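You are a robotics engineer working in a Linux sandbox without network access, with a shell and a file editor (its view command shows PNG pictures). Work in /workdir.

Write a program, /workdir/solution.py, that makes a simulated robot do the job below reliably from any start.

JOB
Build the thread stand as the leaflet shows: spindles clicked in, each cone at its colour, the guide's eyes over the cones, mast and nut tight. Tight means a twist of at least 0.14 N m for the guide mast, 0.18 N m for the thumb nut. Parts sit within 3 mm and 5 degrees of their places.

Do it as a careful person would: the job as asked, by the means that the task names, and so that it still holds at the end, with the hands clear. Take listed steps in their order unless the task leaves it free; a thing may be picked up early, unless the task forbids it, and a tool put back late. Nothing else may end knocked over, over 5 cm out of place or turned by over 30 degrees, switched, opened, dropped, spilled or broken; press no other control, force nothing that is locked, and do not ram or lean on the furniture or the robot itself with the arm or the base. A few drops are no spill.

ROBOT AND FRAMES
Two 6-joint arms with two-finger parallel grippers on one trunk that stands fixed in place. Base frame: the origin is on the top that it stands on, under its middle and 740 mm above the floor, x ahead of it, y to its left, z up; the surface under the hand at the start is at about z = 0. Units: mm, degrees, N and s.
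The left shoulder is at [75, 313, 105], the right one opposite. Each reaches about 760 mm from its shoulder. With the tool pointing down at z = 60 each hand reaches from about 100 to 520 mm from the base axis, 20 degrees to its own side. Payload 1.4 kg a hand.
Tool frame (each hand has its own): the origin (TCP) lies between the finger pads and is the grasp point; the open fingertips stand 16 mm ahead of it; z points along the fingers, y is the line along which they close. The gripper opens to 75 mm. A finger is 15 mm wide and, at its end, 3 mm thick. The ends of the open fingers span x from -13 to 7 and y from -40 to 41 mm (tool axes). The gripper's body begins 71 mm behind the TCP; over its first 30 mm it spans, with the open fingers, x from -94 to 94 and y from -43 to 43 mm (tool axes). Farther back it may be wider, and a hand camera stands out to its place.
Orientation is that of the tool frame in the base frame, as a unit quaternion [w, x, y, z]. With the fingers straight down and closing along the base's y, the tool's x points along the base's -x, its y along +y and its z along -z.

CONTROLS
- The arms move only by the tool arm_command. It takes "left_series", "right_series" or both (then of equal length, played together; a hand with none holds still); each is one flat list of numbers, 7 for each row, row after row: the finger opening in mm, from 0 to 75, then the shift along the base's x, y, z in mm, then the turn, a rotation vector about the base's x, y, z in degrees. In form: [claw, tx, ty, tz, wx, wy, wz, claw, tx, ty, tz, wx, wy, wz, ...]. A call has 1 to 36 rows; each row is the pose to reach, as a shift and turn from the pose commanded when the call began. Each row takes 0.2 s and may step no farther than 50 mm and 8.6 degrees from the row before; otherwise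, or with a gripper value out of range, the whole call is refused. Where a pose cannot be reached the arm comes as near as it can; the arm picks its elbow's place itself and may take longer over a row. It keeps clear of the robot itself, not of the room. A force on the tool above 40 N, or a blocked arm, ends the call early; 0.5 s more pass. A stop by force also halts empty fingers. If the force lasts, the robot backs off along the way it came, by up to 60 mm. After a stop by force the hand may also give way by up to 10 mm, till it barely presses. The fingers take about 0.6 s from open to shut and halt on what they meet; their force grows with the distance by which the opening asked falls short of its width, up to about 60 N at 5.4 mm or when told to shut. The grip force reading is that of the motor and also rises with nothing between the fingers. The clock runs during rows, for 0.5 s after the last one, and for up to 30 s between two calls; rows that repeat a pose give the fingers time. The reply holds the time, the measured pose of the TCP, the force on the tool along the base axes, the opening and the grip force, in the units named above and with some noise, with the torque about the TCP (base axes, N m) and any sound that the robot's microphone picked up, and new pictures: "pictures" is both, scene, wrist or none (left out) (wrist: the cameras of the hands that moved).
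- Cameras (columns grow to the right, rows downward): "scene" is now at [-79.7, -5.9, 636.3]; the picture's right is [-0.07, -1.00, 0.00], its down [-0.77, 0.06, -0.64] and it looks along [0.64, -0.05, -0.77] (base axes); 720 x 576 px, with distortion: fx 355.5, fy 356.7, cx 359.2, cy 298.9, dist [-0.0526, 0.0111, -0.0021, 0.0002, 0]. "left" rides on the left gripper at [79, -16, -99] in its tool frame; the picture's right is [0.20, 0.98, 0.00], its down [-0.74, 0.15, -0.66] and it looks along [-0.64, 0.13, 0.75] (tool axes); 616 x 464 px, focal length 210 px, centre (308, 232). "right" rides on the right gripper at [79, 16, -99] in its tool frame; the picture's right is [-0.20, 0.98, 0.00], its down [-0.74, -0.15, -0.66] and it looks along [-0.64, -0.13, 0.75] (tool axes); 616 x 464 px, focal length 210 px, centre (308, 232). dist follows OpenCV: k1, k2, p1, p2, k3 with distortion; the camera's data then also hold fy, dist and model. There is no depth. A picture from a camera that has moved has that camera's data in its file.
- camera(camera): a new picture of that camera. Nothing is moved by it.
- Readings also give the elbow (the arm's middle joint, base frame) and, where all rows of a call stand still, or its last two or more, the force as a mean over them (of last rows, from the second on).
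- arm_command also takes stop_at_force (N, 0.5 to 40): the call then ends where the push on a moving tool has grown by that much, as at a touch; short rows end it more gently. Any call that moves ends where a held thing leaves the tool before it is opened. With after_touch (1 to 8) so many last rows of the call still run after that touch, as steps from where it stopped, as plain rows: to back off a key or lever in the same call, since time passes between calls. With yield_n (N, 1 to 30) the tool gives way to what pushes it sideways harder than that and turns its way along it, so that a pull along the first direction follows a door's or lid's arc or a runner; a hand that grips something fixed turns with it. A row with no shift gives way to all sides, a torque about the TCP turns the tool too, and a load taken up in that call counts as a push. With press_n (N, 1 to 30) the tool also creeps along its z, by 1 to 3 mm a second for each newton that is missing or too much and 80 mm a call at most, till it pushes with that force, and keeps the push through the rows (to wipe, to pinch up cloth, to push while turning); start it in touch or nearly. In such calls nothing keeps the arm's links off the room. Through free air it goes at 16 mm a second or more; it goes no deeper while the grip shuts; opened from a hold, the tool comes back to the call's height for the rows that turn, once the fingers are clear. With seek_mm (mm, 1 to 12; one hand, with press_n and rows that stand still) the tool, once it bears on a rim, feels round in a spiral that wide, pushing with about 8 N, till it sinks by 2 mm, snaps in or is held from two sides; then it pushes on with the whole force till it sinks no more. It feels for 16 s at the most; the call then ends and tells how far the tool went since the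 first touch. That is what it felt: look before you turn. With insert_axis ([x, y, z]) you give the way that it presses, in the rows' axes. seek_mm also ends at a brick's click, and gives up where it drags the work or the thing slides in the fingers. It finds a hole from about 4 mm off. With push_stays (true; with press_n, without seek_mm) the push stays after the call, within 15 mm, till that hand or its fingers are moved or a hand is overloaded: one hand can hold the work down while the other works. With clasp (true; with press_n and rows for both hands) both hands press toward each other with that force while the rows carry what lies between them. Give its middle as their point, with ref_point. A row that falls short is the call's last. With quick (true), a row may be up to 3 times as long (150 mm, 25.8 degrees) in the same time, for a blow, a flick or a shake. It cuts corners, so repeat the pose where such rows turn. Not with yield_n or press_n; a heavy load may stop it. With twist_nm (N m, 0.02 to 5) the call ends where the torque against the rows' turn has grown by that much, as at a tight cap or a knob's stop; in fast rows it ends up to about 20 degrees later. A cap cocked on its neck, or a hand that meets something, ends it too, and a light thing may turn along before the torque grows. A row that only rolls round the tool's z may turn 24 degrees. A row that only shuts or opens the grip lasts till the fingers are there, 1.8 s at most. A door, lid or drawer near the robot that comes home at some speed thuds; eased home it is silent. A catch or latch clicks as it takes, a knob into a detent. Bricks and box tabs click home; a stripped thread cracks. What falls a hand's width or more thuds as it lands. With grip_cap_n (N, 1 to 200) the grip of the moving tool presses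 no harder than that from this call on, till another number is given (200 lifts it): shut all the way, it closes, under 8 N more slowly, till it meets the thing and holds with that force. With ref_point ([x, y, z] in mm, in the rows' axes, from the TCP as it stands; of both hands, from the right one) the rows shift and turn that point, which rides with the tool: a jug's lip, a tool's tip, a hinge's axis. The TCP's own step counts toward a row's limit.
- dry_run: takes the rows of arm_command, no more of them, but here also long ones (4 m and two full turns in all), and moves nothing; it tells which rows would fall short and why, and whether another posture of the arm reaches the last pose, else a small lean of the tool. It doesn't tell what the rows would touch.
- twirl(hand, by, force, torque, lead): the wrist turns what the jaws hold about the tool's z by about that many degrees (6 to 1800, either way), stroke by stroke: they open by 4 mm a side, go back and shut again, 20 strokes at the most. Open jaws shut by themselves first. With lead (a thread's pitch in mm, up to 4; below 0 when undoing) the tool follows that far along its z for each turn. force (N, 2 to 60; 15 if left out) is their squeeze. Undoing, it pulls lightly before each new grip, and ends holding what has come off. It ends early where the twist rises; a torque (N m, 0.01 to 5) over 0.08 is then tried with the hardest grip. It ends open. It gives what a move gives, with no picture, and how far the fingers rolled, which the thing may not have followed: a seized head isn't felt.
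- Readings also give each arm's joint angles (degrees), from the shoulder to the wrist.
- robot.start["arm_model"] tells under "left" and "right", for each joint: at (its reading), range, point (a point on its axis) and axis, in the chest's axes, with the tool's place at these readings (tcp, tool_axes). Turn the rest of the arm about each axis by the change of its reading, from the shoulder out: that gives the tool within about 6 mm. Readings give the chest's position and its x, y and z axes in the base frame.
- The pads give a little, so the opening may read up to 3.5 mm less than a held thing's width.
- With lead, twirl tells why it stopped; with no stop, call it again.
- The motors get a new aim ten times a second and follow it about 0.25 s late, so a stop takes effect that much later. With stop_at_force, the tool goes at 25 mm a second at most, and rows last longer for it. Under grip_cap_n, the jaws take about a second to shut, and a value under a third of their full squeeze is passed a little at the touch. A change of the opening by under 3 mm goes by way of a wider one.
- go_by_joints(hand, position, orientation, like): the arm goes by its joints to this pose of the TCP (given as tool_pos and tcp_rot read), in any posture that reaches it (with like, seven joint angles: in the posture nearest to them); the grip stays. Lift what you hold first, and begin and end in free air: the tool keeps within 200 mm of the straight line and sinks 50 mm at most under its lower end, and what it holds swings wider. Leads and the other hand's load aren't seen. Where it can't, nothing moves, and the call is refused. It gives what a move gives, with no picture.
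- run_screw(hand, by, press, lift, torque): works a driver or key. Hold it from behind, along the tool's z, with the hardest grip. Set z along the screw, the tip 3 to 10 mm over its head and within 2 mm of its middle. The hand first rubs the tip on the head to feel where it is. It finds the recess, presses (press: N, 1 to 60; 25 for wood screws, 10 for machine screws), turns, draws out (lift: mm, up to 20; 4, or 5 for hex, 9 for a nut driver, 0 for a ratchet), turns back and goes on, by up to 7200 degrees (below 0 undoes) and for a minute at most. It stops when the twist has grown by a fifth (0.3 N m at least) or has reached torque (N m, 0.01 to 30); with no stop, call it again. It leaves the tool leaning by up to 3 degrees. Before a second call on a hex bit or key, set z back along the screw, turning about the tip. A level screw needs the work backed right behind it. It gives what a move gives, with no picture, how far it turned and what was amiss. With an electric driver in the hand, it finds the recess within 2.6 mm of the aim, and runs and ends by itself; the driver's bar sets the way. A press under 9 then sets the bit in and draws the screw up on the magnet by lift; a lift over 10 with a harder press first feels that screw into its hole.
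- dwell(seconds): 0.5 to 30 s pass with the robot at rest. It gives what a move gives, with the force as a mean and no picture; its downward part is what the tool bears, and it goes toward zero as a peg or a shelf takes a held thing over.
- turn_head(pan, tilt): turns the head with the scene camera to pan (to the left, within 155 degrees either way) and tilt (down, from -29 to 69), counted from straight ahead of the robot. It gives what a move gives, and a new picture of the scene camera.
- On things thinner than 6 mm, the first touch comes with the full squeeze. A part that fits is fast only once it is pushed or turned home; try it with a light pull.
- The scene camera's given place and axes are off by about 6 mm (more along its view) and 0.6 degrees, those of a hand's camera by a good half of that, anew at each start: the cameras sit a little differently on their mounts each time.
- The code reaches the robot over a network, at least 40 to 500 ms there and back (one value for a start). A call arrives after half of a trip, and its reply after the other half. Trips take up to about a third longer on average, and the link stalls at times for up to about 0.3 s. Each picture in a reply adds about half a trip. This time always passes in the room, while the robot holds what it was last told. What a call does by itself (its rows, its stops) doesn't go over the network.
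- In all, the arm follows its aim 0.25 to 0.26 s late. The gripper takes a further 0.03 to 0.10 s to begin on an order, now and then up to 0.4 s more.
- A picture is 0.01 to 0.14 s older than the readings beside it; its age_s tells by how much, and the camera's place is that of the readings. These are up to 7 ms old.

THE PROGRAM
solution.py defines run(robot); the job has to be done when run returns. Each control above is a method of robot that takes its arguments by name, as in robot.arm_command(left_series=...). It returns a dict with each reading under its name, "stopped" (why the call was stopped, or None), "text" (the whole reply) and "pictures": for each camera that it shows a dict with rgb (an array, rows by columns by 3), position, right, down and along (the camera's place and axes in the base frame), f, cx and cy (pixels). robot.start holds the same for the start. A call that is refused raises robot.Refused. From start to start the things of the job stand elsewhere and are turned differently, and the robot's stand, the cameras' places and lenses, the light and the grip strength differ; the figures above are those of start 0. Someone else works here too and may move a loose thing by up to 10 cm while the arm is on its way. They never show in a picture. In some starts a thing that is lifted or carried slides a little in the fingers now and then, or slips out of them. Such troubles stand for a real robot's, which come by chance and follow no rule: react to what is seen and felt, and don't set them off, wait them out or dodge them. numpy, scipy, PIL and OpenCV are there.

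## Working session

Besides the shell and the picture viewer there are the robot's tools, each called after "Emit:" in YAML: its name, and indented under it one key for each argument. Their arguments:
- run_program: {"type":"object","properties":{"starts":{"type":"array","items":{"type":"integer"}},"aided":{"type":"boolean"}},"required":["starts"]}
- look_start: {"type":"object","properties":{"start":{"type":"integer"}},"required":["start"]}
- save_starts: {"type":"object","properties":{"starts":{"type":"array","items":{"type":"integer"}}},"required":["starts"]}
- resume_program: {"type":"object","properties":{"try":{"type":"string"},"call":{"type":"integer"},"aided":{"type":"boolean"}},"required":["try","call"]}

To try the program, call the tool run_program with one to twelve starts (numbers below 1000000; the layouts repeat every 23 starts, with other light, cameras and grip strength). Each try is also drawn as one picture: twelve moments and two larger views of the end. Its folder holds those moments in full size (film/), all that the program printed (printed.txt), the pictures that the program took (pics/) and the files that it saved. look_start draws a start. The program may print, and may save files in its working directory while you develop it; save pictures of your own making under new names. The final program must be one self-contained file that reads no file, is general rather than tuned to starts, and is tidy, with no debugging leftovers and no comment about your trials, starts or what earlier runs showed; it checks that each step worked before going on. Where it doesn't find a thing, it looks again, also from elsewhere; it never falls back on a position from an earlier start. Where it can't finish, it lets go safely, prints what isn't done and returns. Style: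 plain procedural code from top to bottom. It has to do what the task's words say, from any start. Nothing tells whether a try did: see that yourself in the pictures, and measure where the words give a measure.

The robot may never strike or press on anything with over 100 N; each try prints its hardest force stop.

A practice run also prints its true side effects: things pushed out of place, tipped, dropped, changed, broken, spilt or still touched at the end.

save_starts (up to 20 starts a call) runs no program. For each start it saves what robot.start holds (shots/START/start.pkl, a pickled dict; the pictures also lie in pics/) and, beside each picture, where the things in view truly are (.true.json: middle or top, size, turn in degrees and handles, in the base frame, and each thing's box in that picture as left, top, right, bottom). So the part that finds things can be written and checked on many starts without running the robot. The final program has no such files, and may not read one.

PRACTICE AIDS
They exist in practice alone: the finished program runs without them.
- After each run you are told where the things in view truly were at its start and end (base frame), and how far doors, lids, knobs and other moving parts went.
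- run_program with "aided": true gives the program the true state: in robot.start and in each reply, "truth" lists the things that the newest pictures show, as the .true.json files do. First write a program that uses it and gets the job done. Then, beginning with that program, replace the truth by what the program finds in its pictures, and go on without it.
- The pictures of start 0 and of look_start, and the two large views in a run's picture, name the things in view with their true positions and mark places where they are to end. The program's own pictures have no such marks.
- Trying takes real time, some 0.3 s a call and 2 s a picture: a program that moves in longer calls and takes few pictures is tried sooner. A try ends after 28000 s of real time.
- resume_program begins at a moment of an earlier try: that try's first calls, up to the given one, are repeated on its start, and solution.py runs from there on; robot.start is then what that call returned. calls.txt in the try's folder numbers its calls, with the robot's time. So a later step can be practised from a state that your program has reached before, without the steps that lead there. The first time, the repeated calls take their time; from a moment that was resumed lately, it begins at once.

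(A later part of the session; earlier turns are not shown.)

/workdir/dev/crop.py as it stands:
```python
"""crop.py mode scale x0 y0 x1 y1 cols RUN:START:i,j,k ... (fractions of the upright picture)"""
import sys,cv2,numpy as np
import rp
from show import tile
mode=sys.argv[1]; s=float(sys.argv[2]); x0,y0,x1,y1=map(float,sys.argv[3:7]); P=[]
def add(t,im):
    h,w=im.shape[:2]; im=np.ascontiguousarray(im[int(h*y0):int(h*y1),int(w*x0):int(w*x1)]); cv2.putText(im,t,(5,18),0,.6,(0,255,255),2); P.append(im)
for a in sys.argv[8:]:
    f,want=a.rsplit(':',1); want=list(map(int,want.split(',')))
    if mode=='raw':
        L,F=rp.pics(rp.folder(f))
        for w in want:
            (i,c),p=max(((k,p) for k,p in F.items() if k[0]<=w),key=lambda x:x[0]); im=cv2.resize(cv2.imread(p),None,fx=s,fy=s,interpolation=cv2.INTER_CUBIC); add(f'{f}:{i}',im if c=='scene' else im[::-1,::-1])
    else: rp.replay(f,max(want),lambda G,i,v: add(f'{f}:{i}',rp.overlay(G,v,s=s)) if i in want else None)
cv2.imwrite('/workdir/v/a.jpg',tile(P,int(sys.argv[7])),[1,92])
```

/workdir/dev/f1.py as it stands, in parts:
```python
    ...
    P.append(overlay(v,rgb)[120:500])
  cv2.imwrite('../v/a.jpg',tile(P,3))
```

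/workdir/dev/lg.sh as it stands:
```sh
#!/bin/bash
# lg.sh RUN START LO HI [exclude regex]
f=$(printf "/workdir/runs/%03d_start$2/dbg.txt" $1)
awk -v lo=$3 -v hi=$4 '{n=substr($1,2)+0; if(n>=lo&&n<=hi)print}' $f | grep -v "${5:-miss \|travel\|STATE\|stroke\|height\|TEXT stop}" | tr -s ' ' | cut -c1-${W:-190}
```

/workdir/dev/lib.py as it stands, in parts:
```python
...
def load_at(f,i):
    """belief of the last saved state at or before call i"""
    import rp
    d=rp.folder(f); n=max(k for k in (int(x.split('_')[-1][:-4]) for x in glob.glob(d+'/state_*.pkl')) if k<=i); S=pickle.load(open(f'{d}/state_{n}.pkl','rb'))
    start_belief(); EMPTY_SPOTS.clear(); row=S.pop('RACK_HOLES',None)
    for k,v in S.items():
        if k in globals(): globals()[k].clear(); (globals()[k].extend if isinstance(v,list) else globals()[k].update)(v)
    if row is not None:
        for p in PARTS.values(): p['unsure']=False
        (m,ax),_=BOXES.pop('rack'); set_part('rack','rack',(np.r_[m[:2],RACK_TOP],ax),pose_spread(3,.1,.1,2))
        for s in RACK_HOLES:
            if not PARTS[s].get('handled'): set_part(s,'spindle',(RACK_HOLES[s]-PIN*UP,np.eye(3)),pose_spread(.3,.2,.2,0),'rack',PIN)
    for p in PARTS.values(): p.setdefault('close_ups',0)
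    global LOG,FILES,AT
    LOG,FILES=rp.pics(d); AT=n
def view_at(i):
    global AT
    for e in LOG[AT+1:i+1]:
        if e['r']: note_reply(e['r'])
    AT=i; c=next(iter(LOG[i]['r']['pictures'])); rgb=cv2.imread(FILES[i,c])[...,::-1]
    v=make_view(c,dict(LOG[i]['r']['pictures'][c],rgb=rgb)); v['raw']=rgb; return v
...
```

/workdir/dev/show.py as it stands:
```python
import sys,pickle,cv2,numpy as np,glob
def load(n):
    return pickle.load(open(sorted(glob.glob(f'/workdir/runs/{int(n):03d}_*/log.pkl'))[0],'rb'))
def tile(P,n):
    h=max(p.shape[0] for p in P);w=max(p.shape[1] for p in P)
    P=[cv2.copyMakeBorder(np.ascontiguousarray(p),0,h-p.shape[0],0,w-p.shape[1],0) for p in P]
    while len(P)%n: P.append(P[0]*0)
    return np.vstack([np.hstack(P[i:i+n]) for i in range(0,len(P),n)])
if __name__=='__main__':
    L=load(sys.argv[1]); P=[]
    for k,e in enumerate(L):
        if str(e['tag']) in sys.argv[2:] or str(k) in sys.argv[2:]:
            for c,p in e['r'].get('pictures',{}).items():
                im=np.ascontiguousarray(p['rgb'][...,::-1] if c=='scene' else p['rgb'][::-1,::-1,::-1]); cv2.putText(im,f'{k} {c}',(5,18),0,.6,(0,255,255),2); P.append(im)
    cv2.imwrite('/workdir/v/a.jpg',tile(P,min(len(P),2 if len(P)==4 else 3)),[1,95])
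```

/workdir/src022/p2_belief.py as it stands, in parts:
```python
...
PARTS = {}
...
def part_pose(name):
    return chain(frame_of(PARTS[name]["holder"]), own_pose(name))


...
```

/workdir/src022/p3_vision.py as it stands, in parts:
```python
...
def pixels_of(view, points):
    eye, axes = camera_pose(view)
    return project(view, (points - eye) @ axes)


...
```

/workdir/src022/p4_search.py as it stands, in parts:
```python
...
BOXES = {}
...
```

View /workdir/v/a.jpg

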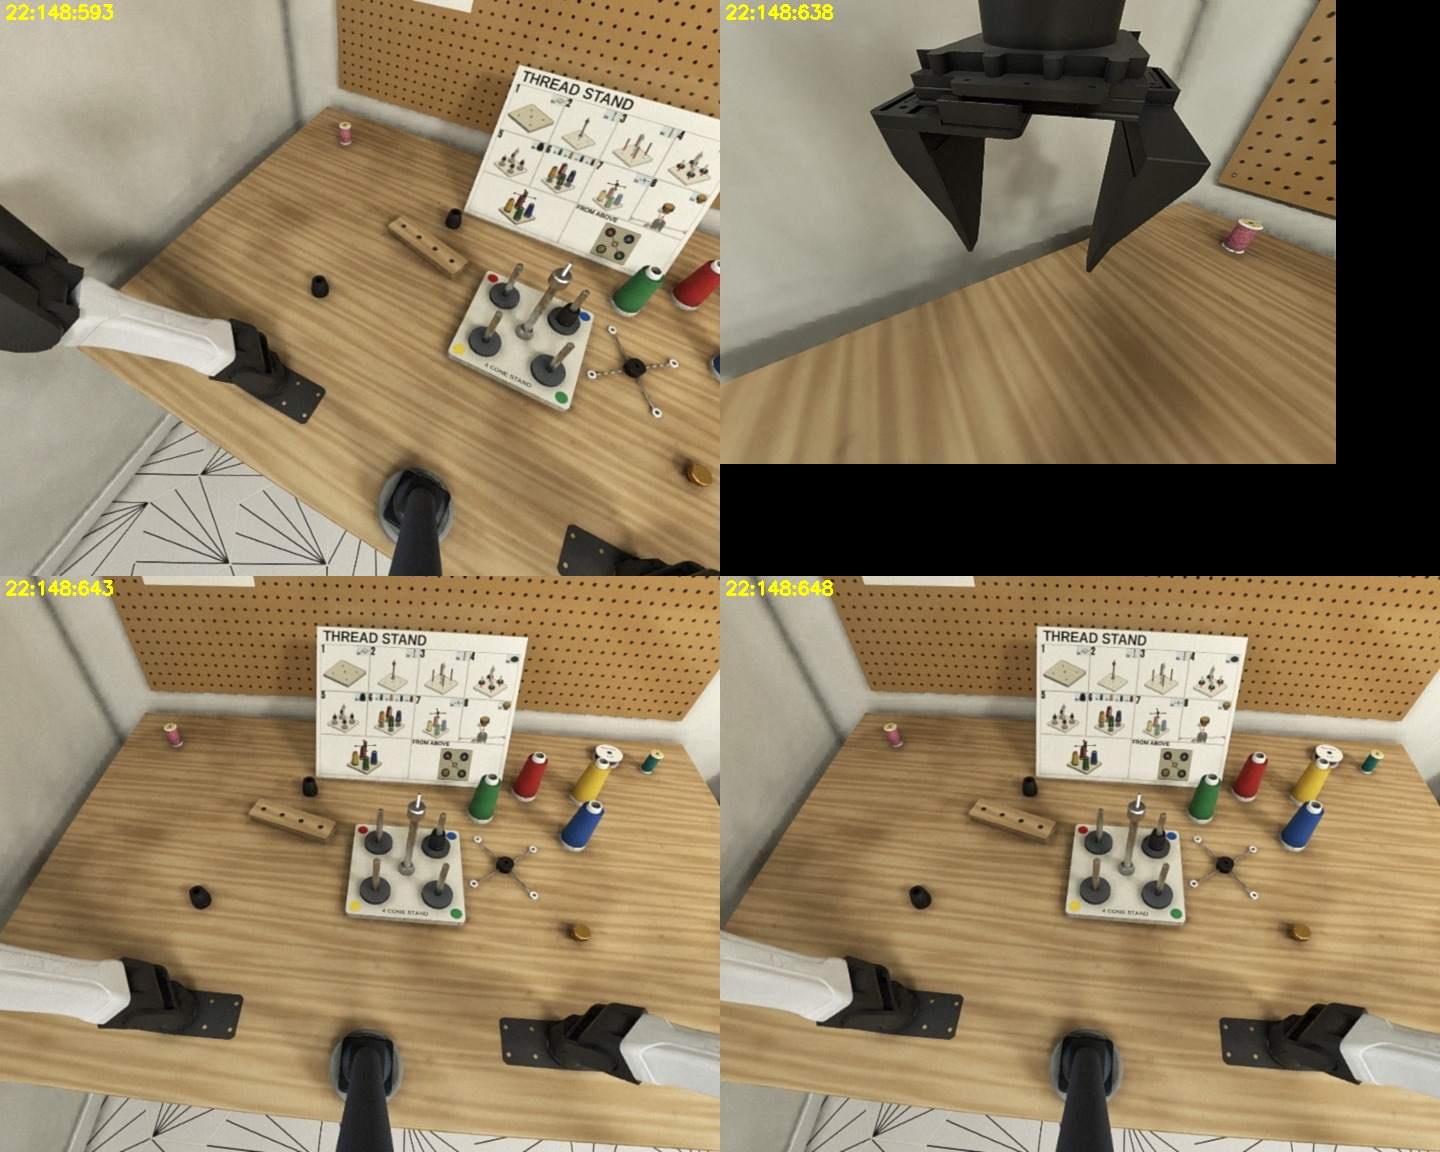

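```bash
cd /workdir; export OMP_NUM_THREADS=1; sed -n 1,261p src/p1*.py | grep -v "^$" | head -230
```

```text
"""Builds the thread stand: mast, spindles, felt pads, adapters, cones, guide and thumb nut.
Every part is a known solid whose outline is fitted in the pictures. One Kalman filter holds the
places of the parts together with the errors of the arms and cameras, so each look also calibrates.
Lengths are in mm and angles in radians unless a name says otherwise.
"""
import itertools
import cv2
import numpy as np
from scipy.spatial.transform import Rotation
# ------------------------------------------------------------------ geometry
DEG = np.pi / 180
UP = np.array([0.0, 0.0, 1.0])
norm = np.linalg.norm
def rot_x(angle):
    c, s = np.cos(angle), np.sin(angle)
    return np.array([[1, 0, 0], [0, c, -s], [0, s, c]])
def rot_y(angle):
    c, s = np.cos(angle), np.sin(angle)
    return np.array([[c, 0, s], [0, 1, 0], [-s, 0, c]])
def rot_z(angle):
    c, s = np.cos(angle), np.sin(angle)
    return np.array([[c, -s, 0], [s, c, 0], [0, 0, 1]])
def turn(vector):
    return cv2.Rodrigues(np.array(vector, float))[0]
def turn_vector(matrix):
    return Rotation.from_matrix(matrix).as_rotvec()
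def chain(outer, inner):
    """A pose is (position, rotation matrix); this puts inner into the frame that holds outer."""
    return outer[0] + outer[1] @ inner[0], outer[1] @ inner[1]
def invert(pose):
    return -pose[0] @ pose[1], pose[1].T
def raised(pose, height):
    return pose[0] + height * UP, pose[1]
def wrap(angle, period=2 * np.pi):
    return (angle + period / 2) % period - period / 2
def heading(matrix):
    return np.arctan2(matrix[1, 0], matrix[0, 0])
def lean(pose):
    return np.arccos(np.clip(pose[1][2, 2], -1, 1))
def ramp(value, low, high):
    return np.clip((value - low) / (high - low), 0, 1)
# ------------------------------------------------------------------ the arms
SIDE = {"left": 1.0, "right": -1.0}
OTHER = {"left": "right", "right": "left"}
SHOULDER = {hand: np.array([60.0, 300 * side, 105.0]) for hand, side in SIDE.items()}
UPPER_ARM = np.array([0.0, 0.0, 264.0])
FOREARM = np.array([-60.0, 0.0, 245.0])
WRIST = np.array([0.0, 0.0, 74.0])
TOOL = np.array([43.9, 0.0, 166.3])
JOINT_LOW = np.array([-145, -85, 26, -88, -88, -118]) * DEG
JOINT_HIGH = np.array([145, 115, 172, 88, 88, 118]) * DEG
CAMERA_AXES = Rotation.from_matrix([[0.2030, -0.7386, -0.6428], [0.9792, 0.1531, 0.1333],
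                                    [0.0, -0.6565, 0.7543]]).as_matrix()
MOUNT = {hand: (np.array([78.5, -16.1 * side, -99.5]),
                np.diag([1, side, 1]) @ CAMERA_AXES @ np.diag([side, 1, 1])) for hand, side in SIDE.items()}
def links(hand, joints):
    """The poses of upper arm, forearm, wrist and tool."""
    swing = rot_z(joints[0])
    upper = SHOULDER[hand] + 20 * swing[:, 0], swing @ rot_y(joints[1])
    fore = chain(upper, (UPPER_ARM, rot_y(joints[2])))
    wrist = chain(fore, (FOREARM, rot_y(joints[3])))
    palm = chain(wrist, (WRIST, rot_x(joints[4]) @ rot_z(joints[5])))
    return upper, fore, wrist, (palm[0] + palm[1] @ TOOL, palm[1])
def forward(hand, joints):
    return links(hand, joints)[3]
def inverse(hand, pose):
    """The joint angles for a tool pose; beyond the reach they lie outside the joints' ranges."""
    palm = pose[0] - pose[1] @ TOOL - SHOULDER[hand]
    swing = np.arctan2(palm[1], palm[0])
    axes = rot_z(-swing) @ pose[1]
    pitch = np.arctan2(axes[0, 2], axes[2, 2]) % (2 * np.pi)
    out = np.hypot(palm[0], palm[1]) - 20 - WRIST[2] * np.sin(pitch)
    high = palm[2] - WRIST[2] * np.cos(pitch)
    first, second = UPPER_ARM[2], np.hypot(FOREARM[0], FOREARM[2])
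    bend = np.arccos(min(max((out ** 2 + high ** 2 - first ** 2 - second ** 2) / (2 * first * second), -1), 1))
    shoulder = np.arctan2(out, high) - np.arctan2(second * np.sin(bend), first + second * np.cos(bend))
    elbow = bend + np.arctan2(-FOREARM[0], FOREARM[2])
    return np.array([swing, shoulder, elbow, pitch - shoulder - elbow,
                     -np.arcsin(min(max(axes[1, 2], -1), 1)), np.arctan2(axes[1, 0], axes[1, 1])])
def joint_margin(joints):
    return min((joints - JOINT_LOW).min(), (JOINT_HIGH - joints).min())
def weight_torques(joints):
    """Roughly what the arm's own weight puts on each joint, in N m."""
    pitch = joints[1] + joints[2] + joints[3]
    wrist = 1.9 * np.sin(pitch)
    elbow = wrist + 5.2 * np.sin(joints[1] + joints[2] - 14 * DEG)
    aside = np.sin(joints[4]) * np.cos(pitch)
    return np.array([0, elbow + 8.4 * np.sin(joints[1]), elbow, wrist, 0.2 * aside + 0.2 * np.tanh(4 * aside), 0])
def balls_along(start, end, radius, spacing):
    count = int(norm(np.subtract(end, start)) / spacing) + 2
    return np.c_[np.linspace(start, end, count), np.full(count, radius)]
FINGER_BALLS = np.vstack([balls_along((back + r, r, z), (6.5 - r, r, z), r, 1.5 * r) for z, back, r in (
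    (14, -5, 2), (10, -9, 2.2), (5, -14, 2.8), (-1, -20, 3.5), (-9, -28, 5), (-19, -40, 7), (-32, -60, 9),
    (-52, -95, 13))] + [balls_along((-84, 29, -60), (-22, 29, -60), 12, 16)])
BODY_BALLS = np.vstack([balls_along((x, -38, -80), (x, 38, -80), 11, 13) for x in (-10, -28, -46, -65, -84)]
                       + [balls_along((x, -30, -65), (x, 30, -65), 8, 12) for x in (-20, -42, -64, -86)]
                       + [balls_along((-48, 0, -105), (-44, 0, -170), 36, 25),
                          balls_along((-15, -4, -116), (75, -15, -108), 5, 9), [[85, -17, -106, 17]]])
def hand_balls(hand, gap):
    """Balls (x, y, z, radius) in the tool's frame: those of the gripper's body and camera, and those of its fingers."""
    finger = FINGER_BALLS + [0, gap / 2, 0, 0]
    return BODY_BALLS * [1, SIDE[hand], 1, 1], np.vstack([finger, finger * [1, -1, 1, 1]])
def placed(pose, balls):
    return np.c_[balls[:, :3] @ pose[1].T + pose[0], balls[:, 3]]
LINK_BALLS = (np.vstack([balls_along((0, 0, 30), (0, 0, 200), 38, 35), [[0, 0, 225, 50], [0, 0, 264, 52]]]),
              np.vstack([balls_along((-60, 0, 40), FOREARM, 38, 35), [[-25, 0, 20, 48]]]),
              np.array([[0, 0, 0, 45], [0, 0, 45, 40], [-62, 0, 74, 42], [-50, 0, 35, 35]], float))
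# ------------------------------------------------------------------ the parts
COLOURS = ("red", "blue", "green", "yellow")
CORNERS = np.array([[1, 1, 0], [1, -1, 0], [-1, -1, 0], [-1, 1, 0]], float)
PLATE_TOP = 17.0
PLATE_HALF = 104.8
HOLES = 56.0 * CORNERS
DOTS = 89.3 * CORNERS
RACK_TOP = 20.0
RACK_HALF = np.array([88.0, 22.0, RACK_TOP / 2])
RACK_HOLES = {f"spindle {k}": np.array([44.0 * k - 66, 0, 0]) for k in range(4)}
PIN = 11.0
PART_KINDS = {**{colour: colour for colour in COLOURS}, "guide": "guide",
              **{f"{kind} {k}": kind for kind in ("pad", "adapter") for k in range(4)},
              "nut": "nut", "mast": "mast", "rack": "rack", **{name: "spindle" for name in RACK_HOLES}}
def solid(colour, profile, rounding=0.0, creases=(), at=(0, 0, 0), axes=np.eye(3)):
    """A turned body. Its profile of (radius, height) runs out along the bottom, up, and in along the top.
    A body without a colour takes up room, but is not looked for in the pictures.
    """
    return dict(colour=colour, profile=np.array(profile, float), rounding=rounding, creases=creases,
                pose=(np.array(at, float), axes))
def drum(radius, bottom, top):
    return [(0, bottom), (radius, bottom), (radius, top), (0, top)]
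def washer(inner, outer, top):
    return [(inner, 0), (outer, 0), (outer, top), (inner, top), (inner, 0)]
def cone_shape(colour):
    return [solid("grey", [(0, 0), (27.45, 0), (27.05, 8), (0, 8)], 0.8),
            solid(colour, [(0, 8), (27.05, 8), (20.3, 95), (0, 95)], 1),
            solid("grey", [(0, 95), (13, 95), (11.9, 105), (8.75, 105), (8.75, 95)], 0.6, creases=(3,))]
SHAPES = {
    "plate": [solid(None, drum(4, 0, 13))] + [solid(None, drum(11, -PLATE_TOP, -2), at=at) for at in HOLES],
    "rack": [solid(None, drum(18, -RACK_TOP, -2), at=at) for at in RACK_HOLES.values()],
    "mast": [solid("steel", [(0, 0), (17, 0), (10, 14), (7, 14), (7, 145), (14, 145), (14, 165), (2.5, 165),
                             (2.5, 191), (0, 191)], 0.8)],
    "spindle": [solid("steel", [(0, 0), (3, 0), (4.8, 2.5), (4.8, PIN), (6, PIN), (6, 103.5), (4, 106), (0, 106)], 0.5)],
    "pad": [solid("dark", washer(6.3, 28, 10), 0.8, creases=(3,))],
    "adapter": [solid("dark", [(6.3, 0), (17.4, 0), (17.4, 8.5), (12.9, 34), (6.3, 34), (6.3, 0)], 1, creases=(4,))],
    "guide": [solid("dark", washer(3.1, 15.8, 16), 0.8, creases=(3,))]
             + [solid("light", washer(3.1, 7.9, 4), 1, at=at) for at in HOLES]
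             + [solid(None, drum(2, 15, 70), at=2 * UP, axes=rot_z(angle * DEG) @ rot_y(90 * DEG))
                for angle in (45, 135, 225, 315)],
    "nut": [solid("brass", [(0, 0), (8.8, 0), (8.8, 12), (15.1, 12), (15.1, 24), (0, 24)], 1.7)],
    **{colour: cone_shape(colour) for colour in COLOURS},
}
RESTING_LEANS_DEG = {"rack": [0], "mast": [0, 91], "spindle": [90], "pad": [0], "adapter": [0, 99, 180], "guide": [0, 180],
                     "nut": [0, 62, 90, 180], **{colour: [0, 94.5] for colour in COLOURS}}
def frusta_of(shape):
    """Rows of (foot x y z, axis x y z, length, foot radius, top radius) that fill a shape."""
    rows = []
    for body in shape:
        place, axes = body["pose"]
        for (r0, z0), (r1, z1) in zip(body["profile"], body["profile"][1:]):
            if z1 > z0:
                rows.append([*(place + z0 * axes[:, 2]), *axes[:, 2], z1 - z0, r0, r1])
    return np.array(rows)
FRUSTA = {kind: frusta_of(shape) for kind, shape in SHAPES.items()}
MIDDLE = {kind: (rows[:, 2] + rows[:, 5] * rows[:, 6]).max() / 2 * UP for kind, rows in FRUSTA.items()}
def frusta_at(kind, pose):
    rows = FRUSTA[kind]
    return np.c_[rows[:, :3] @ pose[1].T + pose[0], rows[:, 3:6] @ pose[1].T, rows[:, 6:]]
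def middle_of(kind, pose):
    return pose[0] + pose[1] @ MIDDLE[kind]
def tipped(kind, pose, change):
    """A part's pose after a shift and a turn about its middle."""
    axes = turn(change[3:]) @ pose[1]
    return middle_of(kind, pose) + change[:3] - axes @ MIDDLE[kind], axes
def end_for_end(kind, pose):
    return tipped(kind, pose, np.r_[0, 0, 0, np.pi * pose[1][:, 0]])
def standing_on(kind, spot, axes):
    """The pose of a part so turned that has its middle over a spot and its lowest point at the spot's height."""
    rows = frusta_at(kind, (np.zeros(3), axes))
    slant = norm(rows[:, 3:5], axis=1)
    lowest = (rows[:, 2] + np.minimum(-rows[:, 7] * slant, rows[:, 5] * rows[:, 6] - rows[:, 8] * slant)).min()
    return spot - np.r_[(axes @ MIDDLE[kind])[:2], lowest], axes
```

```bash
cd /workdir/dev; export OMP_NUM_THREADS=1; cat > w1.py <<'EOF'
from lib import *
import rp
rows=[];P=[]
for d in sorted(glob.glob('/workdir/runs/01[789]_start*')+glob.glob('/workdir/runs/02[012]_start*'),key=lambda d:int(d.split('start')[1])%23):
    S=sorted(int(x.split('_')[-1][:-4]) for x in glob.glob(d+'/state_*.pkl'))
    if not S: continue
    f=f"{int(d.split('/')[-1][:3])}:{d.split('start')[1]}"
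    try: load_at(f,S[0])
    except Exception as e: print(f,e); continue
    import lib
    i=min(k[0] for k in lib.FILES if k[1]=='scene' and k[0]>0)
    lib.AT=0; v=view_at(i)
    g=np.mgrid[800:-100:-4,1200:-1200:-4,0:1].T[0].transpose(1,0,2).astype(float)
    im=cv2.remap(np.ascontiguousarray(v['raw'][...,::-1]),np.float32(pixels_of(v,g)),None,cv2.INTER_LINEAR)
    for y in (680,-680): im[:,(1200-y)//4]=(0,0,255)
    ys=[part_pose(n)[0][1] for n in PARTS]
    cv2.putText(im,f+f" L{int(d.split('start')[1])%23}",(5,18),0,.6,(0,255,255),2); P.append(cv2.resize(im,None,fx=.64,fy=.64,interpolation=cv2.INTER_AREA))
    print(f,int(d.split('start')[1])%23,part_pose('plate')[0][:2].round(),round(min(ys)),round(max(ys)),BOXES['leaflet'][0][0][:2].round() if 'leaflet' in BOXES else None)
cv2.imwrite('/workdir/v/a.jpg',tile(P,5),[1,88])
EOF
python3 w1.py
```

```text
21:115 0 [355.  51.] -434 514 [665.  62.]
20:92 0 [349.  50.] -435 514 [653.  64.]
17:47 1 [353.  46.] -419 552 [626. -40.]
18:47 1 [353.  46.] -419 552 [626. -29.]
22:139 1 [354.  53.] -412 557 [624. -30.]
20:93 1 [353.  49.] -416 554 [622. -36.]
17:48 2 [300.  99.] -676 568 [620.  81.]
18:48 2 [298.  99.] -413 570 [619. 101.]
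21:117 2 [298. 103.] -408 572 [618.  45.]
22:140 2 [298.  99.] -411 569 [619.  38.]
17:49 3 [352.  44.] -437 548 [668.  39.]
20:95 3 [351.  48.] -432 549 [668.  35.]
21:118 3 [351.  43.] -437 543 [671.  29.]
18:73 4 [300. 303.] -128 791 [623. 269.]
22:142 4 [301. 303.] -128 790 [610. 264.]
18:74 5 [353.  51.] -456 584 [656.  46.]
22:143 5 [357.  47.] -460 580 [661.  37.]
20:97 5 [355.  48.] -460 582 [656.  39.]
17:52 6 [258. 152.] -224 654 [539.  75.]
22:144 6 [263. 151.] -225 652 [546.  70.]Traceback (most recent call last):
  File "/workdir/dev/w1.py", line 11, in <module>
    i=min(k[0] for k in lib.FILES if k[1]=='scene' and k[0]>0)
ValueError: min() iterable argument is empty
```

View /workdir/v/a.jpg

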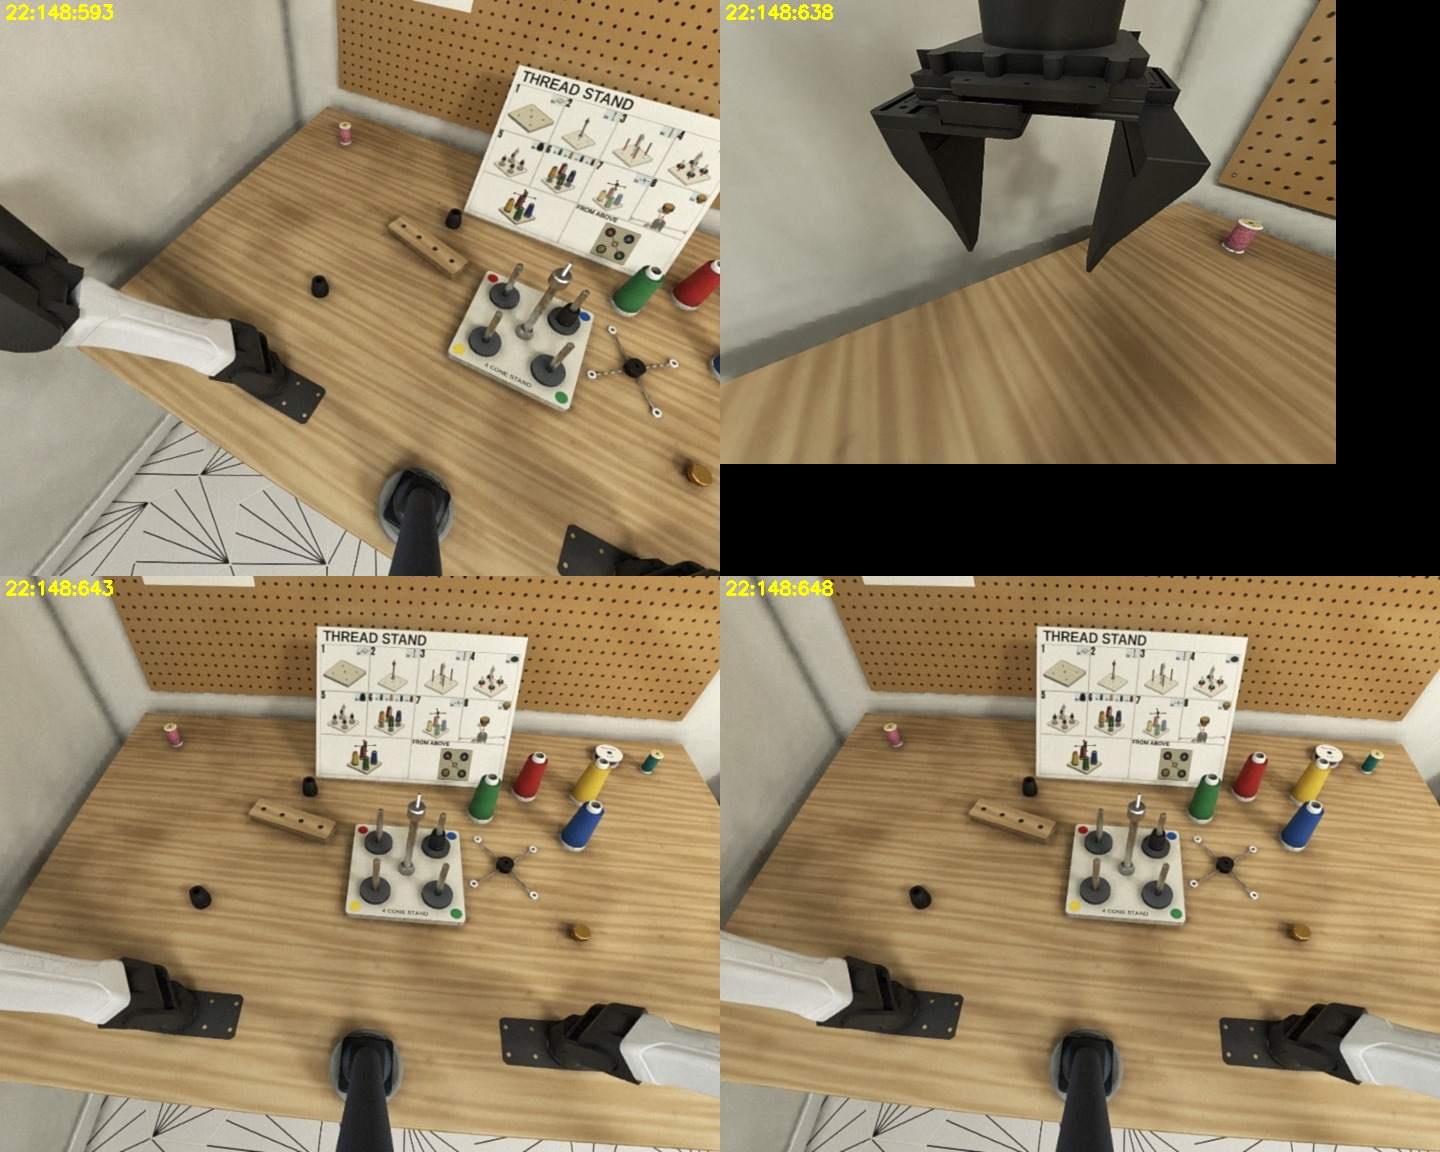

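```bash
cd /workdir/dev; export OMP_NUM_THREADS=1; python3 - <<'EOF'
s=open('w1.py').read()
s=s.replace("    i=min(k[0] for k in lib.FILES if k[1]=='scene' and k[0]>0)\n","    i=min((k[0] for k in lib.FILES if k[1]=='scene' and 0<k[0]<12),default=0)\n    L=int(d.split('start')[1])%23\n    if not i or rows.count(L)>(L in (10,16)): continue\n    rows.append(L)\n").replace("fx=.64,fy=.64","fx=1,fy=1").replace("tile(P,5)","tile(P,3)")
open('w1.py','w').write(s)
EOF
python3 w1.py
```

```text
21:115 0 [355.  51.] -434 514 [665.  62.]
17:47 1 [353.  46.] -419 552 [626. -40.]
17:48 2 [300.  99.] -676 568 [620.  81.]
17:49 3 [352.  44.] -437 548 [668.  39.]
18:73 4 [300. 303.] -128 791 [623. 269.]
18:74 5 [353.  51.] -456 584 [656.  46.]
17:52 6 [258. 152.] -224 654 [539.  75.]
17:53 7 [351. -56.] -493 434 [662. -27.]
17:54 8 [353. -49.] -467 411 [650. -11.]
17:55 9 [355. -46.] -532 432 [655. -76.]
18:79 10 [363. -57.] -473 479 [663. -34.]
22:148 10 [366. -49.] -464 488 [669. -25.]
21:126 11 [349. -46.] -563 471 [649. -38.]
17:58 12 [304.  -4.] -477 473 [586.  43.]
18:59 13 [254. 299.] -147 759 [576. 312.]
18:83 14 [356.  50.] -421 583 [636.  42.]
18:84 15 [304. 251.] -148 758 [613. 296.]
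18:85 16 [358. -43.] -508 400 [672. -61.]
20:108 16 [354. -50.] -516 394 [661. -93.]
18:63 17 [354.  98.] -337 602 [668. 108.]
20:110 18 [344. -49.] -543 435 [655. -69.]
17:65 19 [301. 197.] -255 653 [602. 193.]
21:135 20 [302. 205.] -161 690 [609. 209.]
21:136 21 [358. -50.] -503 388 [676. -88.]
17:68 22 [358. 148.] -327 666 [674.  58.]
```

View /workdir/v/a.jpg

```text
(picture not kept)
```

```bash
cd /workdir; export OMP_NUM_THREADS=1; for s in 153 142; do echo == $s; grep "TROUBLE\|DROPPING\|TEXT\|GAVE\|PLAN\|find spindle.*\(left\|right\)" runs/022_start$s/dbg.txt | grep -v "TEXT stop.*twist\|snap" | tr -s ' ' | cut -c1-170 | head -36; done
```

```text
== 153
[51] PLAN mast left 0.10 40.00 [ 67.45 -78.84 -0.03] [0. 0. 0.]
[66] DROPPING mast travel [295.49 163.11 82. ]
[67] TROUBLE practice drop
[91] PLAN mast left 0.07 50.00 [294.37 165.99 16.96] [0. 0. 0.]
[214] PLAN spindle 0 left 1.30 40.00 [462.57 424.96 8.97] [-56. 56. -11.]
[227] DROPPING spindle 0 travel [360.04 399.79 77. ]
[228] TROUBLE practice drop
[247] find spindle 0 right True (0.86, 0.54, 239, -648, 6, 87, 176) (0.84, 0.53, 245, -648, 6, 90, 0) (0.84, 0.52, 238, -648, 6, 90, -179)
[247] PLAN spindle 0 right 5.89 60.00 [ 311.65 -652.43 6. ] [-56. 56. -11.]
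[257] TROUBLE the fingers missed the spindle
[273] find spindle 0 right True (0.83, 0.53, 202, -647, 6, 90, -179) (0.82, 0.5, 172, -647, 6, 90, -179) (0.82, 0.5, 170, -647, 6, 90, 1)
[273] PLAN spindle 0 right 5.09 65.00 [ 253.72 -646.59 5.94] [-56. 56. -11.]
[282] TROUBLE the fingers missed the spindle
[298] find spindle 0 right True (0.82, 0.55, 213, -602, 25, 105, -159) (0.81, 0.51, 176, -647, 6, 90, 1) (0.8, 0.51, 172, -647, 6, 90, -179)
[298] PLAN spindle 0 right 5.43 70.00 [ 263.63 -586.32 36.51] [-56. 56. -11.]
[311] TROUBLE the fingers missed the spindle
[327] find spindle 0 right True (0.81, 0.52, 206, -647, 6, 90, 0) (0.81, 0.51, 220, -647, 6, 90, 179) (0.8, 0.52, 176, -647, 6, 90, -1)
[327] PLAN spindle 0 right 5.66 70.00 [ 268.4 -645.92 5.99] [-56. 56. -11.]
[337] TROUBLE the fingers missed the spindle
[353] find spindle 0 right True (0.73, 0.47, 202, -650, 6, 90, 180) (0.73, 0.47, 158, -654, 6, 90, -2) (0.73, 0.46, 160, -650, 6, 90, -179)
[353] PLAN spindle 0 right 6.01 70.00 [ 103.91 -650.38 6.01] [-56. 56. -11.]
[363] TROUBLE the fingers missed the spindle
[379] find spindle 0 right True (0.78, 0.5, 176, -650, 6, 85, 172) (0.76, 0.48, 169, -650, 6, 90, -179) (0.76, 0.47, 212, -653, 2, 86, 175)
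[379] PLAN spindle 0 right 5.86 65.00 [ 229.22 -650.35 5.97] [-56. 56. -11.]
[389] TROUBLE the fingers missed the spindle
[405] find spindle 0 right True (0.82, 0.51, 237, -647, 7, 86, 176) (0.8, 0.5, 232, -647, 6, 90, -179) (0.79, 0.53, 187, -647, 6, 90, -178)
[405] PLAN spindle 0 right 6.40 70.00 [ 283.66 -645.48 5.99] [-56. 56. -11.]
[414] TROUBLE the fingers missed the spindle
[430] find spindle 0 right True (0.84, 0.55, 242, -607, 22, 74, 20) (0.83, 0.54, 243, -606, 23, 106, -159) (0.81, 0.54, 225, -614, 17, 105, -161)
[430] PLAN spindle 0 right 3.38 60.00 [ 193.68 -629.07 4.93] [-56. 56. -11.]
[436] find spindle 0 right True (1.12, 0.69, 235, -569, 6, 90, -179) (1.12, 0.67, 200, -572, 6, 90, 1) (1.05, 0.66, 214, -569, 6, 90, -179)
[436] TROUBLE the spindle is not where it was
[452] find spindle 0 right True (0.76, 0.49, 203, -576, 12, 74, 25) (0.73, 0.49, 203, -576, 12, 108, -152) (0.73, 0.45, 233, -584, 6, 90, 2)
[452] PLAN spindle 0 right 2.69 60.00 [ 160.33 -597.72 -2.98] [-56. 56. -11.]
[455] find spindle 0 right True (1.13, 0.69, 196, -539, 6, 90, -179) (1.1, 0.67, 194, -542, 6, 90, 1) (1.09, 0.68, 173, -542, 6, 90, 1)
[455] TROUBLE the spindle is not where it was
== 142
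[52] PLAN mast left 0.08 50.00 [197.11 -90.2 -0.06] [0. 0. 0.]
[66] DROPPING mast travel [326.68 217.06 167.63]
[67] TEXT heard: thud
[67] TROUBLE practice drop
[89] PLAN mast left 0.07 50.00 [320.89 216.07 16.97] [0. 0. 0.]
[193] PLAN spindle 0 left 2.39 40.00 [436.36 471.43 9. ] [ 56. 56. -11.]
[204] DROPPING spindle 0 travel [351.55 381. 61.04]
[205] TROUBLE practice drop
[233] find spindle 0 right True (0.7, 0.47, 421, -521, 14, 100, 20) (0.68, 0.45, 433, -516, 11, 102, 20) (0.65, 0.42, 421, -521, 14, 80, -160)
[233] PLAN spindle 0 right 17.81 115.00 [ 382.15 -537.85 23.33] [ 476.5 -245.9 6. ]
[239] find spindle 0 right True (0.89, 0.55, 490, -475, 6, 90, 17) (0.88, 0.51, 491, -471, 6, 90, -161) (0.87, 0.53, 532, -463, 6, 90, 19)
[239] TROUBLE the spindle is not where it was
[255] find spindle 0 right True (0.81, 0.51, 214, -601, -4, 84, 173) (0.78, 0.48, 229, -587, 6, 90, -179) (0.77, 0.49, 209, -593, 6, 90, 1)
[255] PLAN spindle 1 left 2.42 40.00 [435.91 513.3 9.03] [ 56. 56. -11.]
[284] PLAN spindle 2 left 1.00 40.00 [433.77 557.24 9.05] [-56. -56. -11.]
[297] DROPPING spindle 2 travel [416.07 382.52 255.63]
[298] TEXT heard: thud
[298] TROUBLE practice drop
[317] find spindle 2 right True (0.71, 0.47, 446, -587, 26, 110, -155) (0.7, 0.45, 444, -589, 25, 70, 25) (0.6, 0.42, 406, -526, 17, 79, -161)
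[317] PLAN spindle 2 right 5.87 70.00 [ 494.1 -567.66 38.28] [-56. -56. -11.]
[323] find spindle 2 right True (0.95, 0.48, 449, -590, 6, 90, 0) (0.9, 0.53, 356, -488, 6, 90, 0) (0.81, 0.5, 183, -513, 6, 90, -23)
[323] TROUBLE the spindle is not where it was
[339] find spindle 2 right True (0.71, 0.48, 443, -582, 28, 111, -154) (0.63, 0.44, 388, -531, 19, 101, 20) (0.62, 0.43, 390, -530, 19, 79, -160)
[339] PLAN spindle 2 right 9.82 75.00 [ 494.54 -561.1 44.43] [-56. -56. -11.]
[342] find spindle 2 right True (1.1, 0.68, 364, -623, 6, 90, -180) (1.08, 0.66, 347, -624, 6, 90, 0) (1.01, 0.64, 343, -623, 6, 90, -180)
[342] TROUBLE the spindle is not where it was
[358] find spindle 2 right True (0.76, 0.53, 414, -583, 30, 105, -158) (0.71, 0.46, 413, -583, 29, 74, 25) (0.59, 0.41, 396, -522, 17, 101, 21)
[358] PLAN spindle 2 right 8.20 75.00 [ 454.51 -565.65 43.8 ] [-56. -56. -11.]
[363] find spindle 2 right True (0.96, 0.53, 391, -590, 6, 90, -180) (0.78, 0.49, 443, -473, 6, 90, -1) (0.75, 0.48, 422, -473, 6, 90, -1)
[363] TROUBLE the spindle is not where it was
[379] find spindle 2 right True (0.84, 0.59, 389, -582, 31, 104, -162) (0.73, 0.5, 396, -586, 27, 111, -154) (0.7, 0.49, 404, -583, 30, 110, -152)
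[379] PLAN spindle 2 right 4.86 65.00 [ 440.7 -567.15 42.07] [-56. -56. -11.]
[382] TROUBLE something is in the way to the spindle
[398] find spindle 2 right True (0.78, 0.54, 371, -586, 25, 108, -157) (0.76, 0.54, 379, -582, 28, 108, -154) (0.74, 0.48, 377, -583, 27, 71, 24)
[398] PLAN spindle 2 right 8.19 75.00 [ 417.59 -564.12 42.29] [-56. -56. -11.]
[401] find spindle 2 right True (0.96, 0.63, 100, -483, 6, 90, 153) (0.92, 0.62, 82, -474, 6, 90, 153) (0.9, 0.61, 90, -480, 6, 90, -28)
```

```bash
cd /workdir; export OMP_NUM_THREADS=1; for s in 143 145 146; do echo == $s; grep "TROUBLE\|DROPPING\|GAVE\|PLAN \(pad\|ada\)\|PLACED \(pad\|ada\)" runs/022_start$s/dbg.txt | grep -v "practice drop" | tr -s ' ' | cut -c1-130 | uniq -f1 | head -34; done
```

```text
== 143
[130] TROUBLE the mast does not go on
[319] PLAN pad 1 left 3.44 40.00 [373.63 281.74 -0. ] [56. 56. 0.]
[343] PLACED pad 1 2 [ 0.08 -0.1 -0.57] 0.26 14.98
[344] PLAN pad 2 right 3.05 40.00 [186.33 230.75 -0. ] [ 56. -56. 0.]
[370] PLACED pad 2 2 [-0.04 0.17 -0.63] 0.10 -0.11
[371] PLAN pad 0 left 1.30 40.00 [540.88 154.41 -0.02] [-56. 56. 0.]
[397] PLACED pad 0 2 [ 0.24 0.05 -0.55] 0.21 -14.85
[398] PLAN pad 3 left 2.68 40.00 [494.81 556.29 -0. ] [-56. -56. 0.]
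[422] PLACED pad 3 2 [ 0.08 0.33 -0.66] 0.16 15.09
[423] PLAN adapter 3 left 2.91 40.00 [298.19 579.5 0. ] [56. 56. 10.]
[435] DROPPING adapter 3 travel [445.08 234.1 139.13]
[455] PLAN adapter 3 left 2.95 40.00 [406.96 253.22 0.04] [56. 56. 10.]
[478] PLACED adapter 3 2 [ 0.33 0.05 -0.67] 1.08 0.14
[479] PLAN adapter 0 right 3.26 40.00 [312.57 202.96 -0.02] [ 56. -56. 10.]
[493] DROPPING adapter 0 travel [417.25 -9.41 221.53]
[503] PLACED adapter 0 -1 [0. 0. 0.] 0.00 0.00
[506] PLACED adapter 0 -2 [0. 0. 0.] 0.00 0.00
[509] PLACED adapter 0 -3 [0. 0. 0.] 0.00 0.00
[583] PLAN adapter 1 left 5.63 20.00 [425.59 347.61 -0. ] [ 56. -56. 10.]
[632] PLACED adapter 1 2 [0.3 0.33 0.34] 0.15 -44.03
[702] PLAN adapter 0 right 2.31 50.00 [411.18 -8.25 60.63] [-56. 56. 10.]
[716] DROPPING adapter 0 travel [417.03 -4.64 255.97]
[845] PLAN adapter 2 left 1.21 40.00 [393.43 451.67 -0. ] [-56. 56. 10.]
[873] PLACED adapter 2 2 [ 0.1 0.29 -0.75] 0.75 15.34
[932] TROUBLE no adapter is to be found
[1209] GAVE UP adapter too many calls
[1286] TROUBLE the right arm was stopped: stopped in row 11 (right hand): the held thing left the tool; the commanded pose is now 
[1438] TROUBLE the fingers don't get to the blue
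[1624] GAVE UP blue the blue could not be put in its place
[1643] DROPPING yellow travel [ 569.52 -256.87 194.79]
[1679] TROUBLE the right arm was stopped: stopped in row 9 (right hand): the held thing left the tool; the commanded pose is now t
[1789] DROPPING guide travel [ 243.49 -167.53 238.57]
[1869] DROPPING nut travel [ 331.53 -177.34 265.92]
[2011] TROUBLE the nut does not go on
== 145
[62] DROPPING mast travel [337.65 -64.48 66.07]
[120] TROUBLE the mast needs another grip to be screwed
[221] DROPPING spindle 3 travel [450.15 146.76 159.43]
[286] DROPPING spindle 0 travel [437.88 70.52 276.73]
[341] PLAN pad 0 right 2.86 20.00 [178.61 31.69 0.08] [56. 56. 0.]
[355] DROPPING pad 0 travel [402.8 -0.33 141.03]
[367] PLACED pad 0 0 [0. 0. 0.] 0.00 0.00
[370] PLACED pad 0 -1 [0. 0. 0.] 0.00 0.00
[373] PLACED pad 0 -2 [0. 0. 0.] 0.00 0.00
[439] PLAN pad 3 left 4.59 40.00 [211.28 416.05 0. ] [56. 56. 0.]
[476] PLACED pad 3 2 [ 0.07 -0.33 8.92] 0.11 0.07
[479] PLACED pad 3 3 [0.02 0.08 9.21] 0.19 0.07
[482] PLACED pad 3 4 [0.07 0.11 9.15] 0.14 0.07
[494] PLACED pad 3 2 [-0.29 -0.41 -0.17] 0.14 0.34
[554] PLAN pad 1 right 1.84 40.00 [548.67 28.13 -0.01] [-56. -56. 0.]
[568] DROPPING pad 1 travel [ 290.95 -115.33 151.75]
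[578] PLACED pad 1 1 [-0.06 0.53 0.18] 0.26 0.00
[581] PLACED pad 1 2 [ 0.11 0.61 -0.12] 0.28 0.00
[592] PLAN adapter 2 left 2.91 40.00 [449.01 435.23 0.01] [56. 56. 10.]
[606] DROPPING adapter 2 travel [463.16 413.34 181.34]
[632] PLAN adapter 2 left 2.95 40.00 [456.45 412.03 0.02] [56. 56. 10.]
[675] PLACED adapter 2 2 [ 0.71 -0.25 8.86] 0.75 -0.83
[678] PLACED adapter 2 3 [ 0.77 -0.2 9.05] 0.72 -0.86
[681] PLACED adapter 2 4 [ 0.96 -0.19 8.95] 1.02 -0.82
[693] PLACED adapter 2 2 [-0.04 -0.17 9.4 ] 0.82 -0.59
[696] PLACED adapter 2 3 [ 0.05 -0.42 9.36] 0.84 -0.61
[699] PLACED adapter 2 4 [ 0.17 -0.36 9.25] 1.06 -0.57
[710] PLACED adapter 2 2 [ 0.19 -0.01 9.57] 0.61 -0.67
[713] PLACED adapter 2 3 [ 0.29 -0.29 9.37] 0.62 -0.65
[716] PLACED adapter 2 4 [ 0.43 -0.26 9.26] 0.82 -0.65
[728] PLACED adapter 2 2 [ 0.08 -0.14 9.33] 1.03 -0.55
[731] PLACED adapter 2 3 [ 0.26 -0.54 9.26] 1.10 -0.60
[734] PLACED adapter 2 4 [ 0.3 -0.46 9.18] 1.26 -0.54
[749] PLACED adapter 2 2 [ 0.27 -0.06 9.46] 0.80 -0.61
== 146
[62] DROPPING mast travel [ 389.45 -165.71 103.28]
[124] TROUBLE the mast needs another grip to be screwed
[233] DROPPING spindle 0 travel [ 283.69 -114.72 132.51]
[333] DROPPING spindle 3 travel [281.24 13.73 58.94]
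[458] TROUBLE the base plate is not where it was
[489] PLAN pad 0 right 1.17 40.00 [175.46 81.59 0.03] [-56. -56. 0.]
[514] PLACED pad 0 2 [ 0.4 0.03 -0.39] 0.26 -30.18
[515] PLAN pad 2 left 1.30 40.00 [612.49 331.32 -0.02] [-56. 56. 0.]
[530] DROPPING pad 2 travel [423.63 53.41 240.02]
[603] PLAN pad 1 right 3.19 40.00 [158.79 199.12 0.02] [-56. 56. 0.]
[627] PLACED pad 1 2 [ 0.44 0.39 -0.44] 0.20 44.88
[628] PLAN adapter 2 left 2.97 40.00 [377.87 401.37 -0.03] [-56. -56. 10.]
[641] DROPPING adapter 2 travel [435.54 212.35 260.53]
[688] PLAN adapter 2 left 9.37 -55.00 [251.5 97.58 18.4 ] [-56. -56. 10.]
[717] PLACED adapter 2 2 [0.95 0.93 0.25] 0.33 0.18
[718] PLAN adapter 3 left 1.19 40.00 [513.52 407.84 -0.03] [-56. 56. 10.]
[729] DROPPING adapter 3 travel [507.07 285.7 145.34]
[749] PLAN adapter 3 left 1.57 40.00 [504.49 287.07 -0.01] [-56. 56. 10.]
[772] PLACED adapter 3 2 [ 0.34 0.35 -0.26] 1.05 -14.70
[787] DROPPING green travel [ 518.97 -225.39 157.25]
[812] TROUBLE the green is not where it was
[895] DROPPING yellow travel [ 550.55 -129.64 343.99]
[963] DROPPING guide travel [ 327.86 -276.29 253.28]
[1026] DROPPING nut travel [ 299.91 -190.03 255.62]
[1157] TROUBLE the fingers missed the nut
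[1249] TROUBLE no nut is to be found
[1359] GAVE UP nut too many calls
```

```bash
cd /workdir/dev; export OMP_NUM_THREADS=1; python3 crop.py raw 1.5 0.15 0.1 0.85 0.9 3 22:145:367,370 22:143:503,506,845 22:153:237 22:142:214 22:146:458,540; W=230 ./lg.sh 22 153 228 247 | cut -c1-200;  W=200 ./lg.sh 22 142 205 233 | grep -v look; W=200 ./lg.sh 22 146 440 489
```

```text
[228] TROUBLE practice drop
[234] glance []
[237] look scene plate:Y nut:Y guide:Y blue:Y green:Y pad 3:Y red:Y adapter 3:Y yellow:Y pad 1:Y pad 0:N(0.40/0.30/0.8/0.1) pad 2:Y adapter 0:Y adapter 2:Y adapter 1:Y mast:Y rack:Y
[237] find pad 0 scene True (1.22, 0.73, 483, 328, 5, 0, 40) (0.4, 0.29, 492, -491, 5, 0, -13) (0.39, 0.35, 309, -614, 5, 0, -96)
[237] find spindle 0 scene True (0.75, 0.55, 173, -635, 6, 90, 0) (0.74, 0.57, 494, -635, 6, 90, 1) (0.73, 0.55, 407, -635, 6, 90, 0)
[238] glance []
[241] look right spindle 0:Y
[244] look right spindle 0:Y
[247] look right spindle 0:Y
[247] find spindle 0 right True (0.86, 0.54, 239, -648, 6, 87, 176) (0.84, 0.53, 245, -648, 6, 90, 0) (0.84, 0.52, 238, -648, 6, 90, -179)
[247] PLAN spindle 0 right 5.89 60.00 [ 311.65 -652.43 6. ] [-56. 56. -11.]
[205] TROUBLE practice drop
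[211] glance []
[214] PLACED spindle 0 -1 [0. 0. 0.] 0.00 0.00
[217] PLACED spindle 0 -2 [0. 0. 0.] 0.00 0.00
[220] PLACED spindle 0 -3 [0. 0. 0.] 0.00 0.00
[223] find spindle 0 scene True (0.83, 0.61, 458, -590, 6, 90, 0) (0.76, 0.59, 500, -590, 6, 90, 1) (0.76, 0.58, 479, -590, 6, 90, 1)
[224] glance []
[233] find spindle 0 right True (0.7, 0.47, 421, -521, 14, 100, 20) (0.68, 0.45, 433, -516, 11, 102, 20) (0.65, 0.42, 421, -521, 14, 80, -160)
[233] PLAN spindle 0 right 17.81 115.00 [ 382.15 -537.85 23.33] [ 476.5 -245.9 6. ]
[440] look right spindle 3:Y(0.92/0.69/0.7/0.8 SLID) plate:Y(0.96/0.36/0.5/0.8)
[440] held 10.50 0 [ 1.04 0.25 -5.1 -0.13 3.31 0.13]
[440] aim [-4.13 -4.71] [0. 0.]
[448] lowered [ 2.27 3.59 -2.95] [ 0. 0.2 -0.2]
[450] look right spindle 3:Y(0.87/0.68/0.7/0.2) plate:Y(0.83/0.32/0.6/0.7)
[450] held 10.50 0 [-0.03 -0.03 0.37 -0.05 -0.27 -0.03]
[450] aim [-1.38 -3.43] [0. 0.]
[457] lowered [-0.01 2.45 -7.38] [ 0.2 0.3 -1.2]
[458] look right spindle 3:Y(0.88/0.71/0.6/0.6) plate:N(0.76/0.24/0.6/0.7)
[458] held 10.50 0 [-0.05 -0.03 0.36 -0.1 -0.25 -0.04]
[458] TROUBLE the base plate is not where it was
[462] glance []
[468] look left plate:Y(0.94/0.88/0.6/0.7) spindle 3:Y(0.93/0.75/0.9/1.0) mast:Y
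[468] PLACED spindle 3 1 [0.04 0.05 0.76] 0.22 30.80
[471] look left plate:Y(0.96/0.89/0.8/0.8) spindle 3:Y(0.91/0.76/0.9/0.7)
[471] PLACED spindle 3 2 [0.04 0.02 0.82] 0.09 30.80
[474] look scene plate:Y pad 0:Y pad 1:Y nut:Y adapter 0:Y guide:Y adapter 1:Y adapter 2:Y red:Y green:Y pad 3:Y blue:Y adapter 3:Y yellow:Y pad 2:Y spindle 3:Y spindle 0:Y mast:Y rack:Y
[474] REGRASP spindle 3 left 0.41
[477] look left plate:Y(0.97/0.81/0.6/0.4) spindle 3:Y(0.93/0.73/0.9/1.5) mast:Y spindle 0:Y
[479] look left spindle 3:Y(0.91/0.77/0.9/1.4)
[482] gap 10.50 [ 0.13 -0.02 -0.43]
[484] TEXT heard: snap
[484] press 6 [-1.8 2. 12.7] [-0.96 0.12 -2.31]
[488] look left plate:Y(0.99/0.81/0.6/0.5) spindle 3:Y(0.92/0.72/0.9/0.3)
[488] PLACED spindle 3 2 [-0. 0.01 -0.19] 0.12 30.68
[489] glance []
[489] PLAN pad 0 right 1.17 40.00 [175.46 81.59 0.03] [-56. -56. 0.]
```

View /workdir/v/a.jpg

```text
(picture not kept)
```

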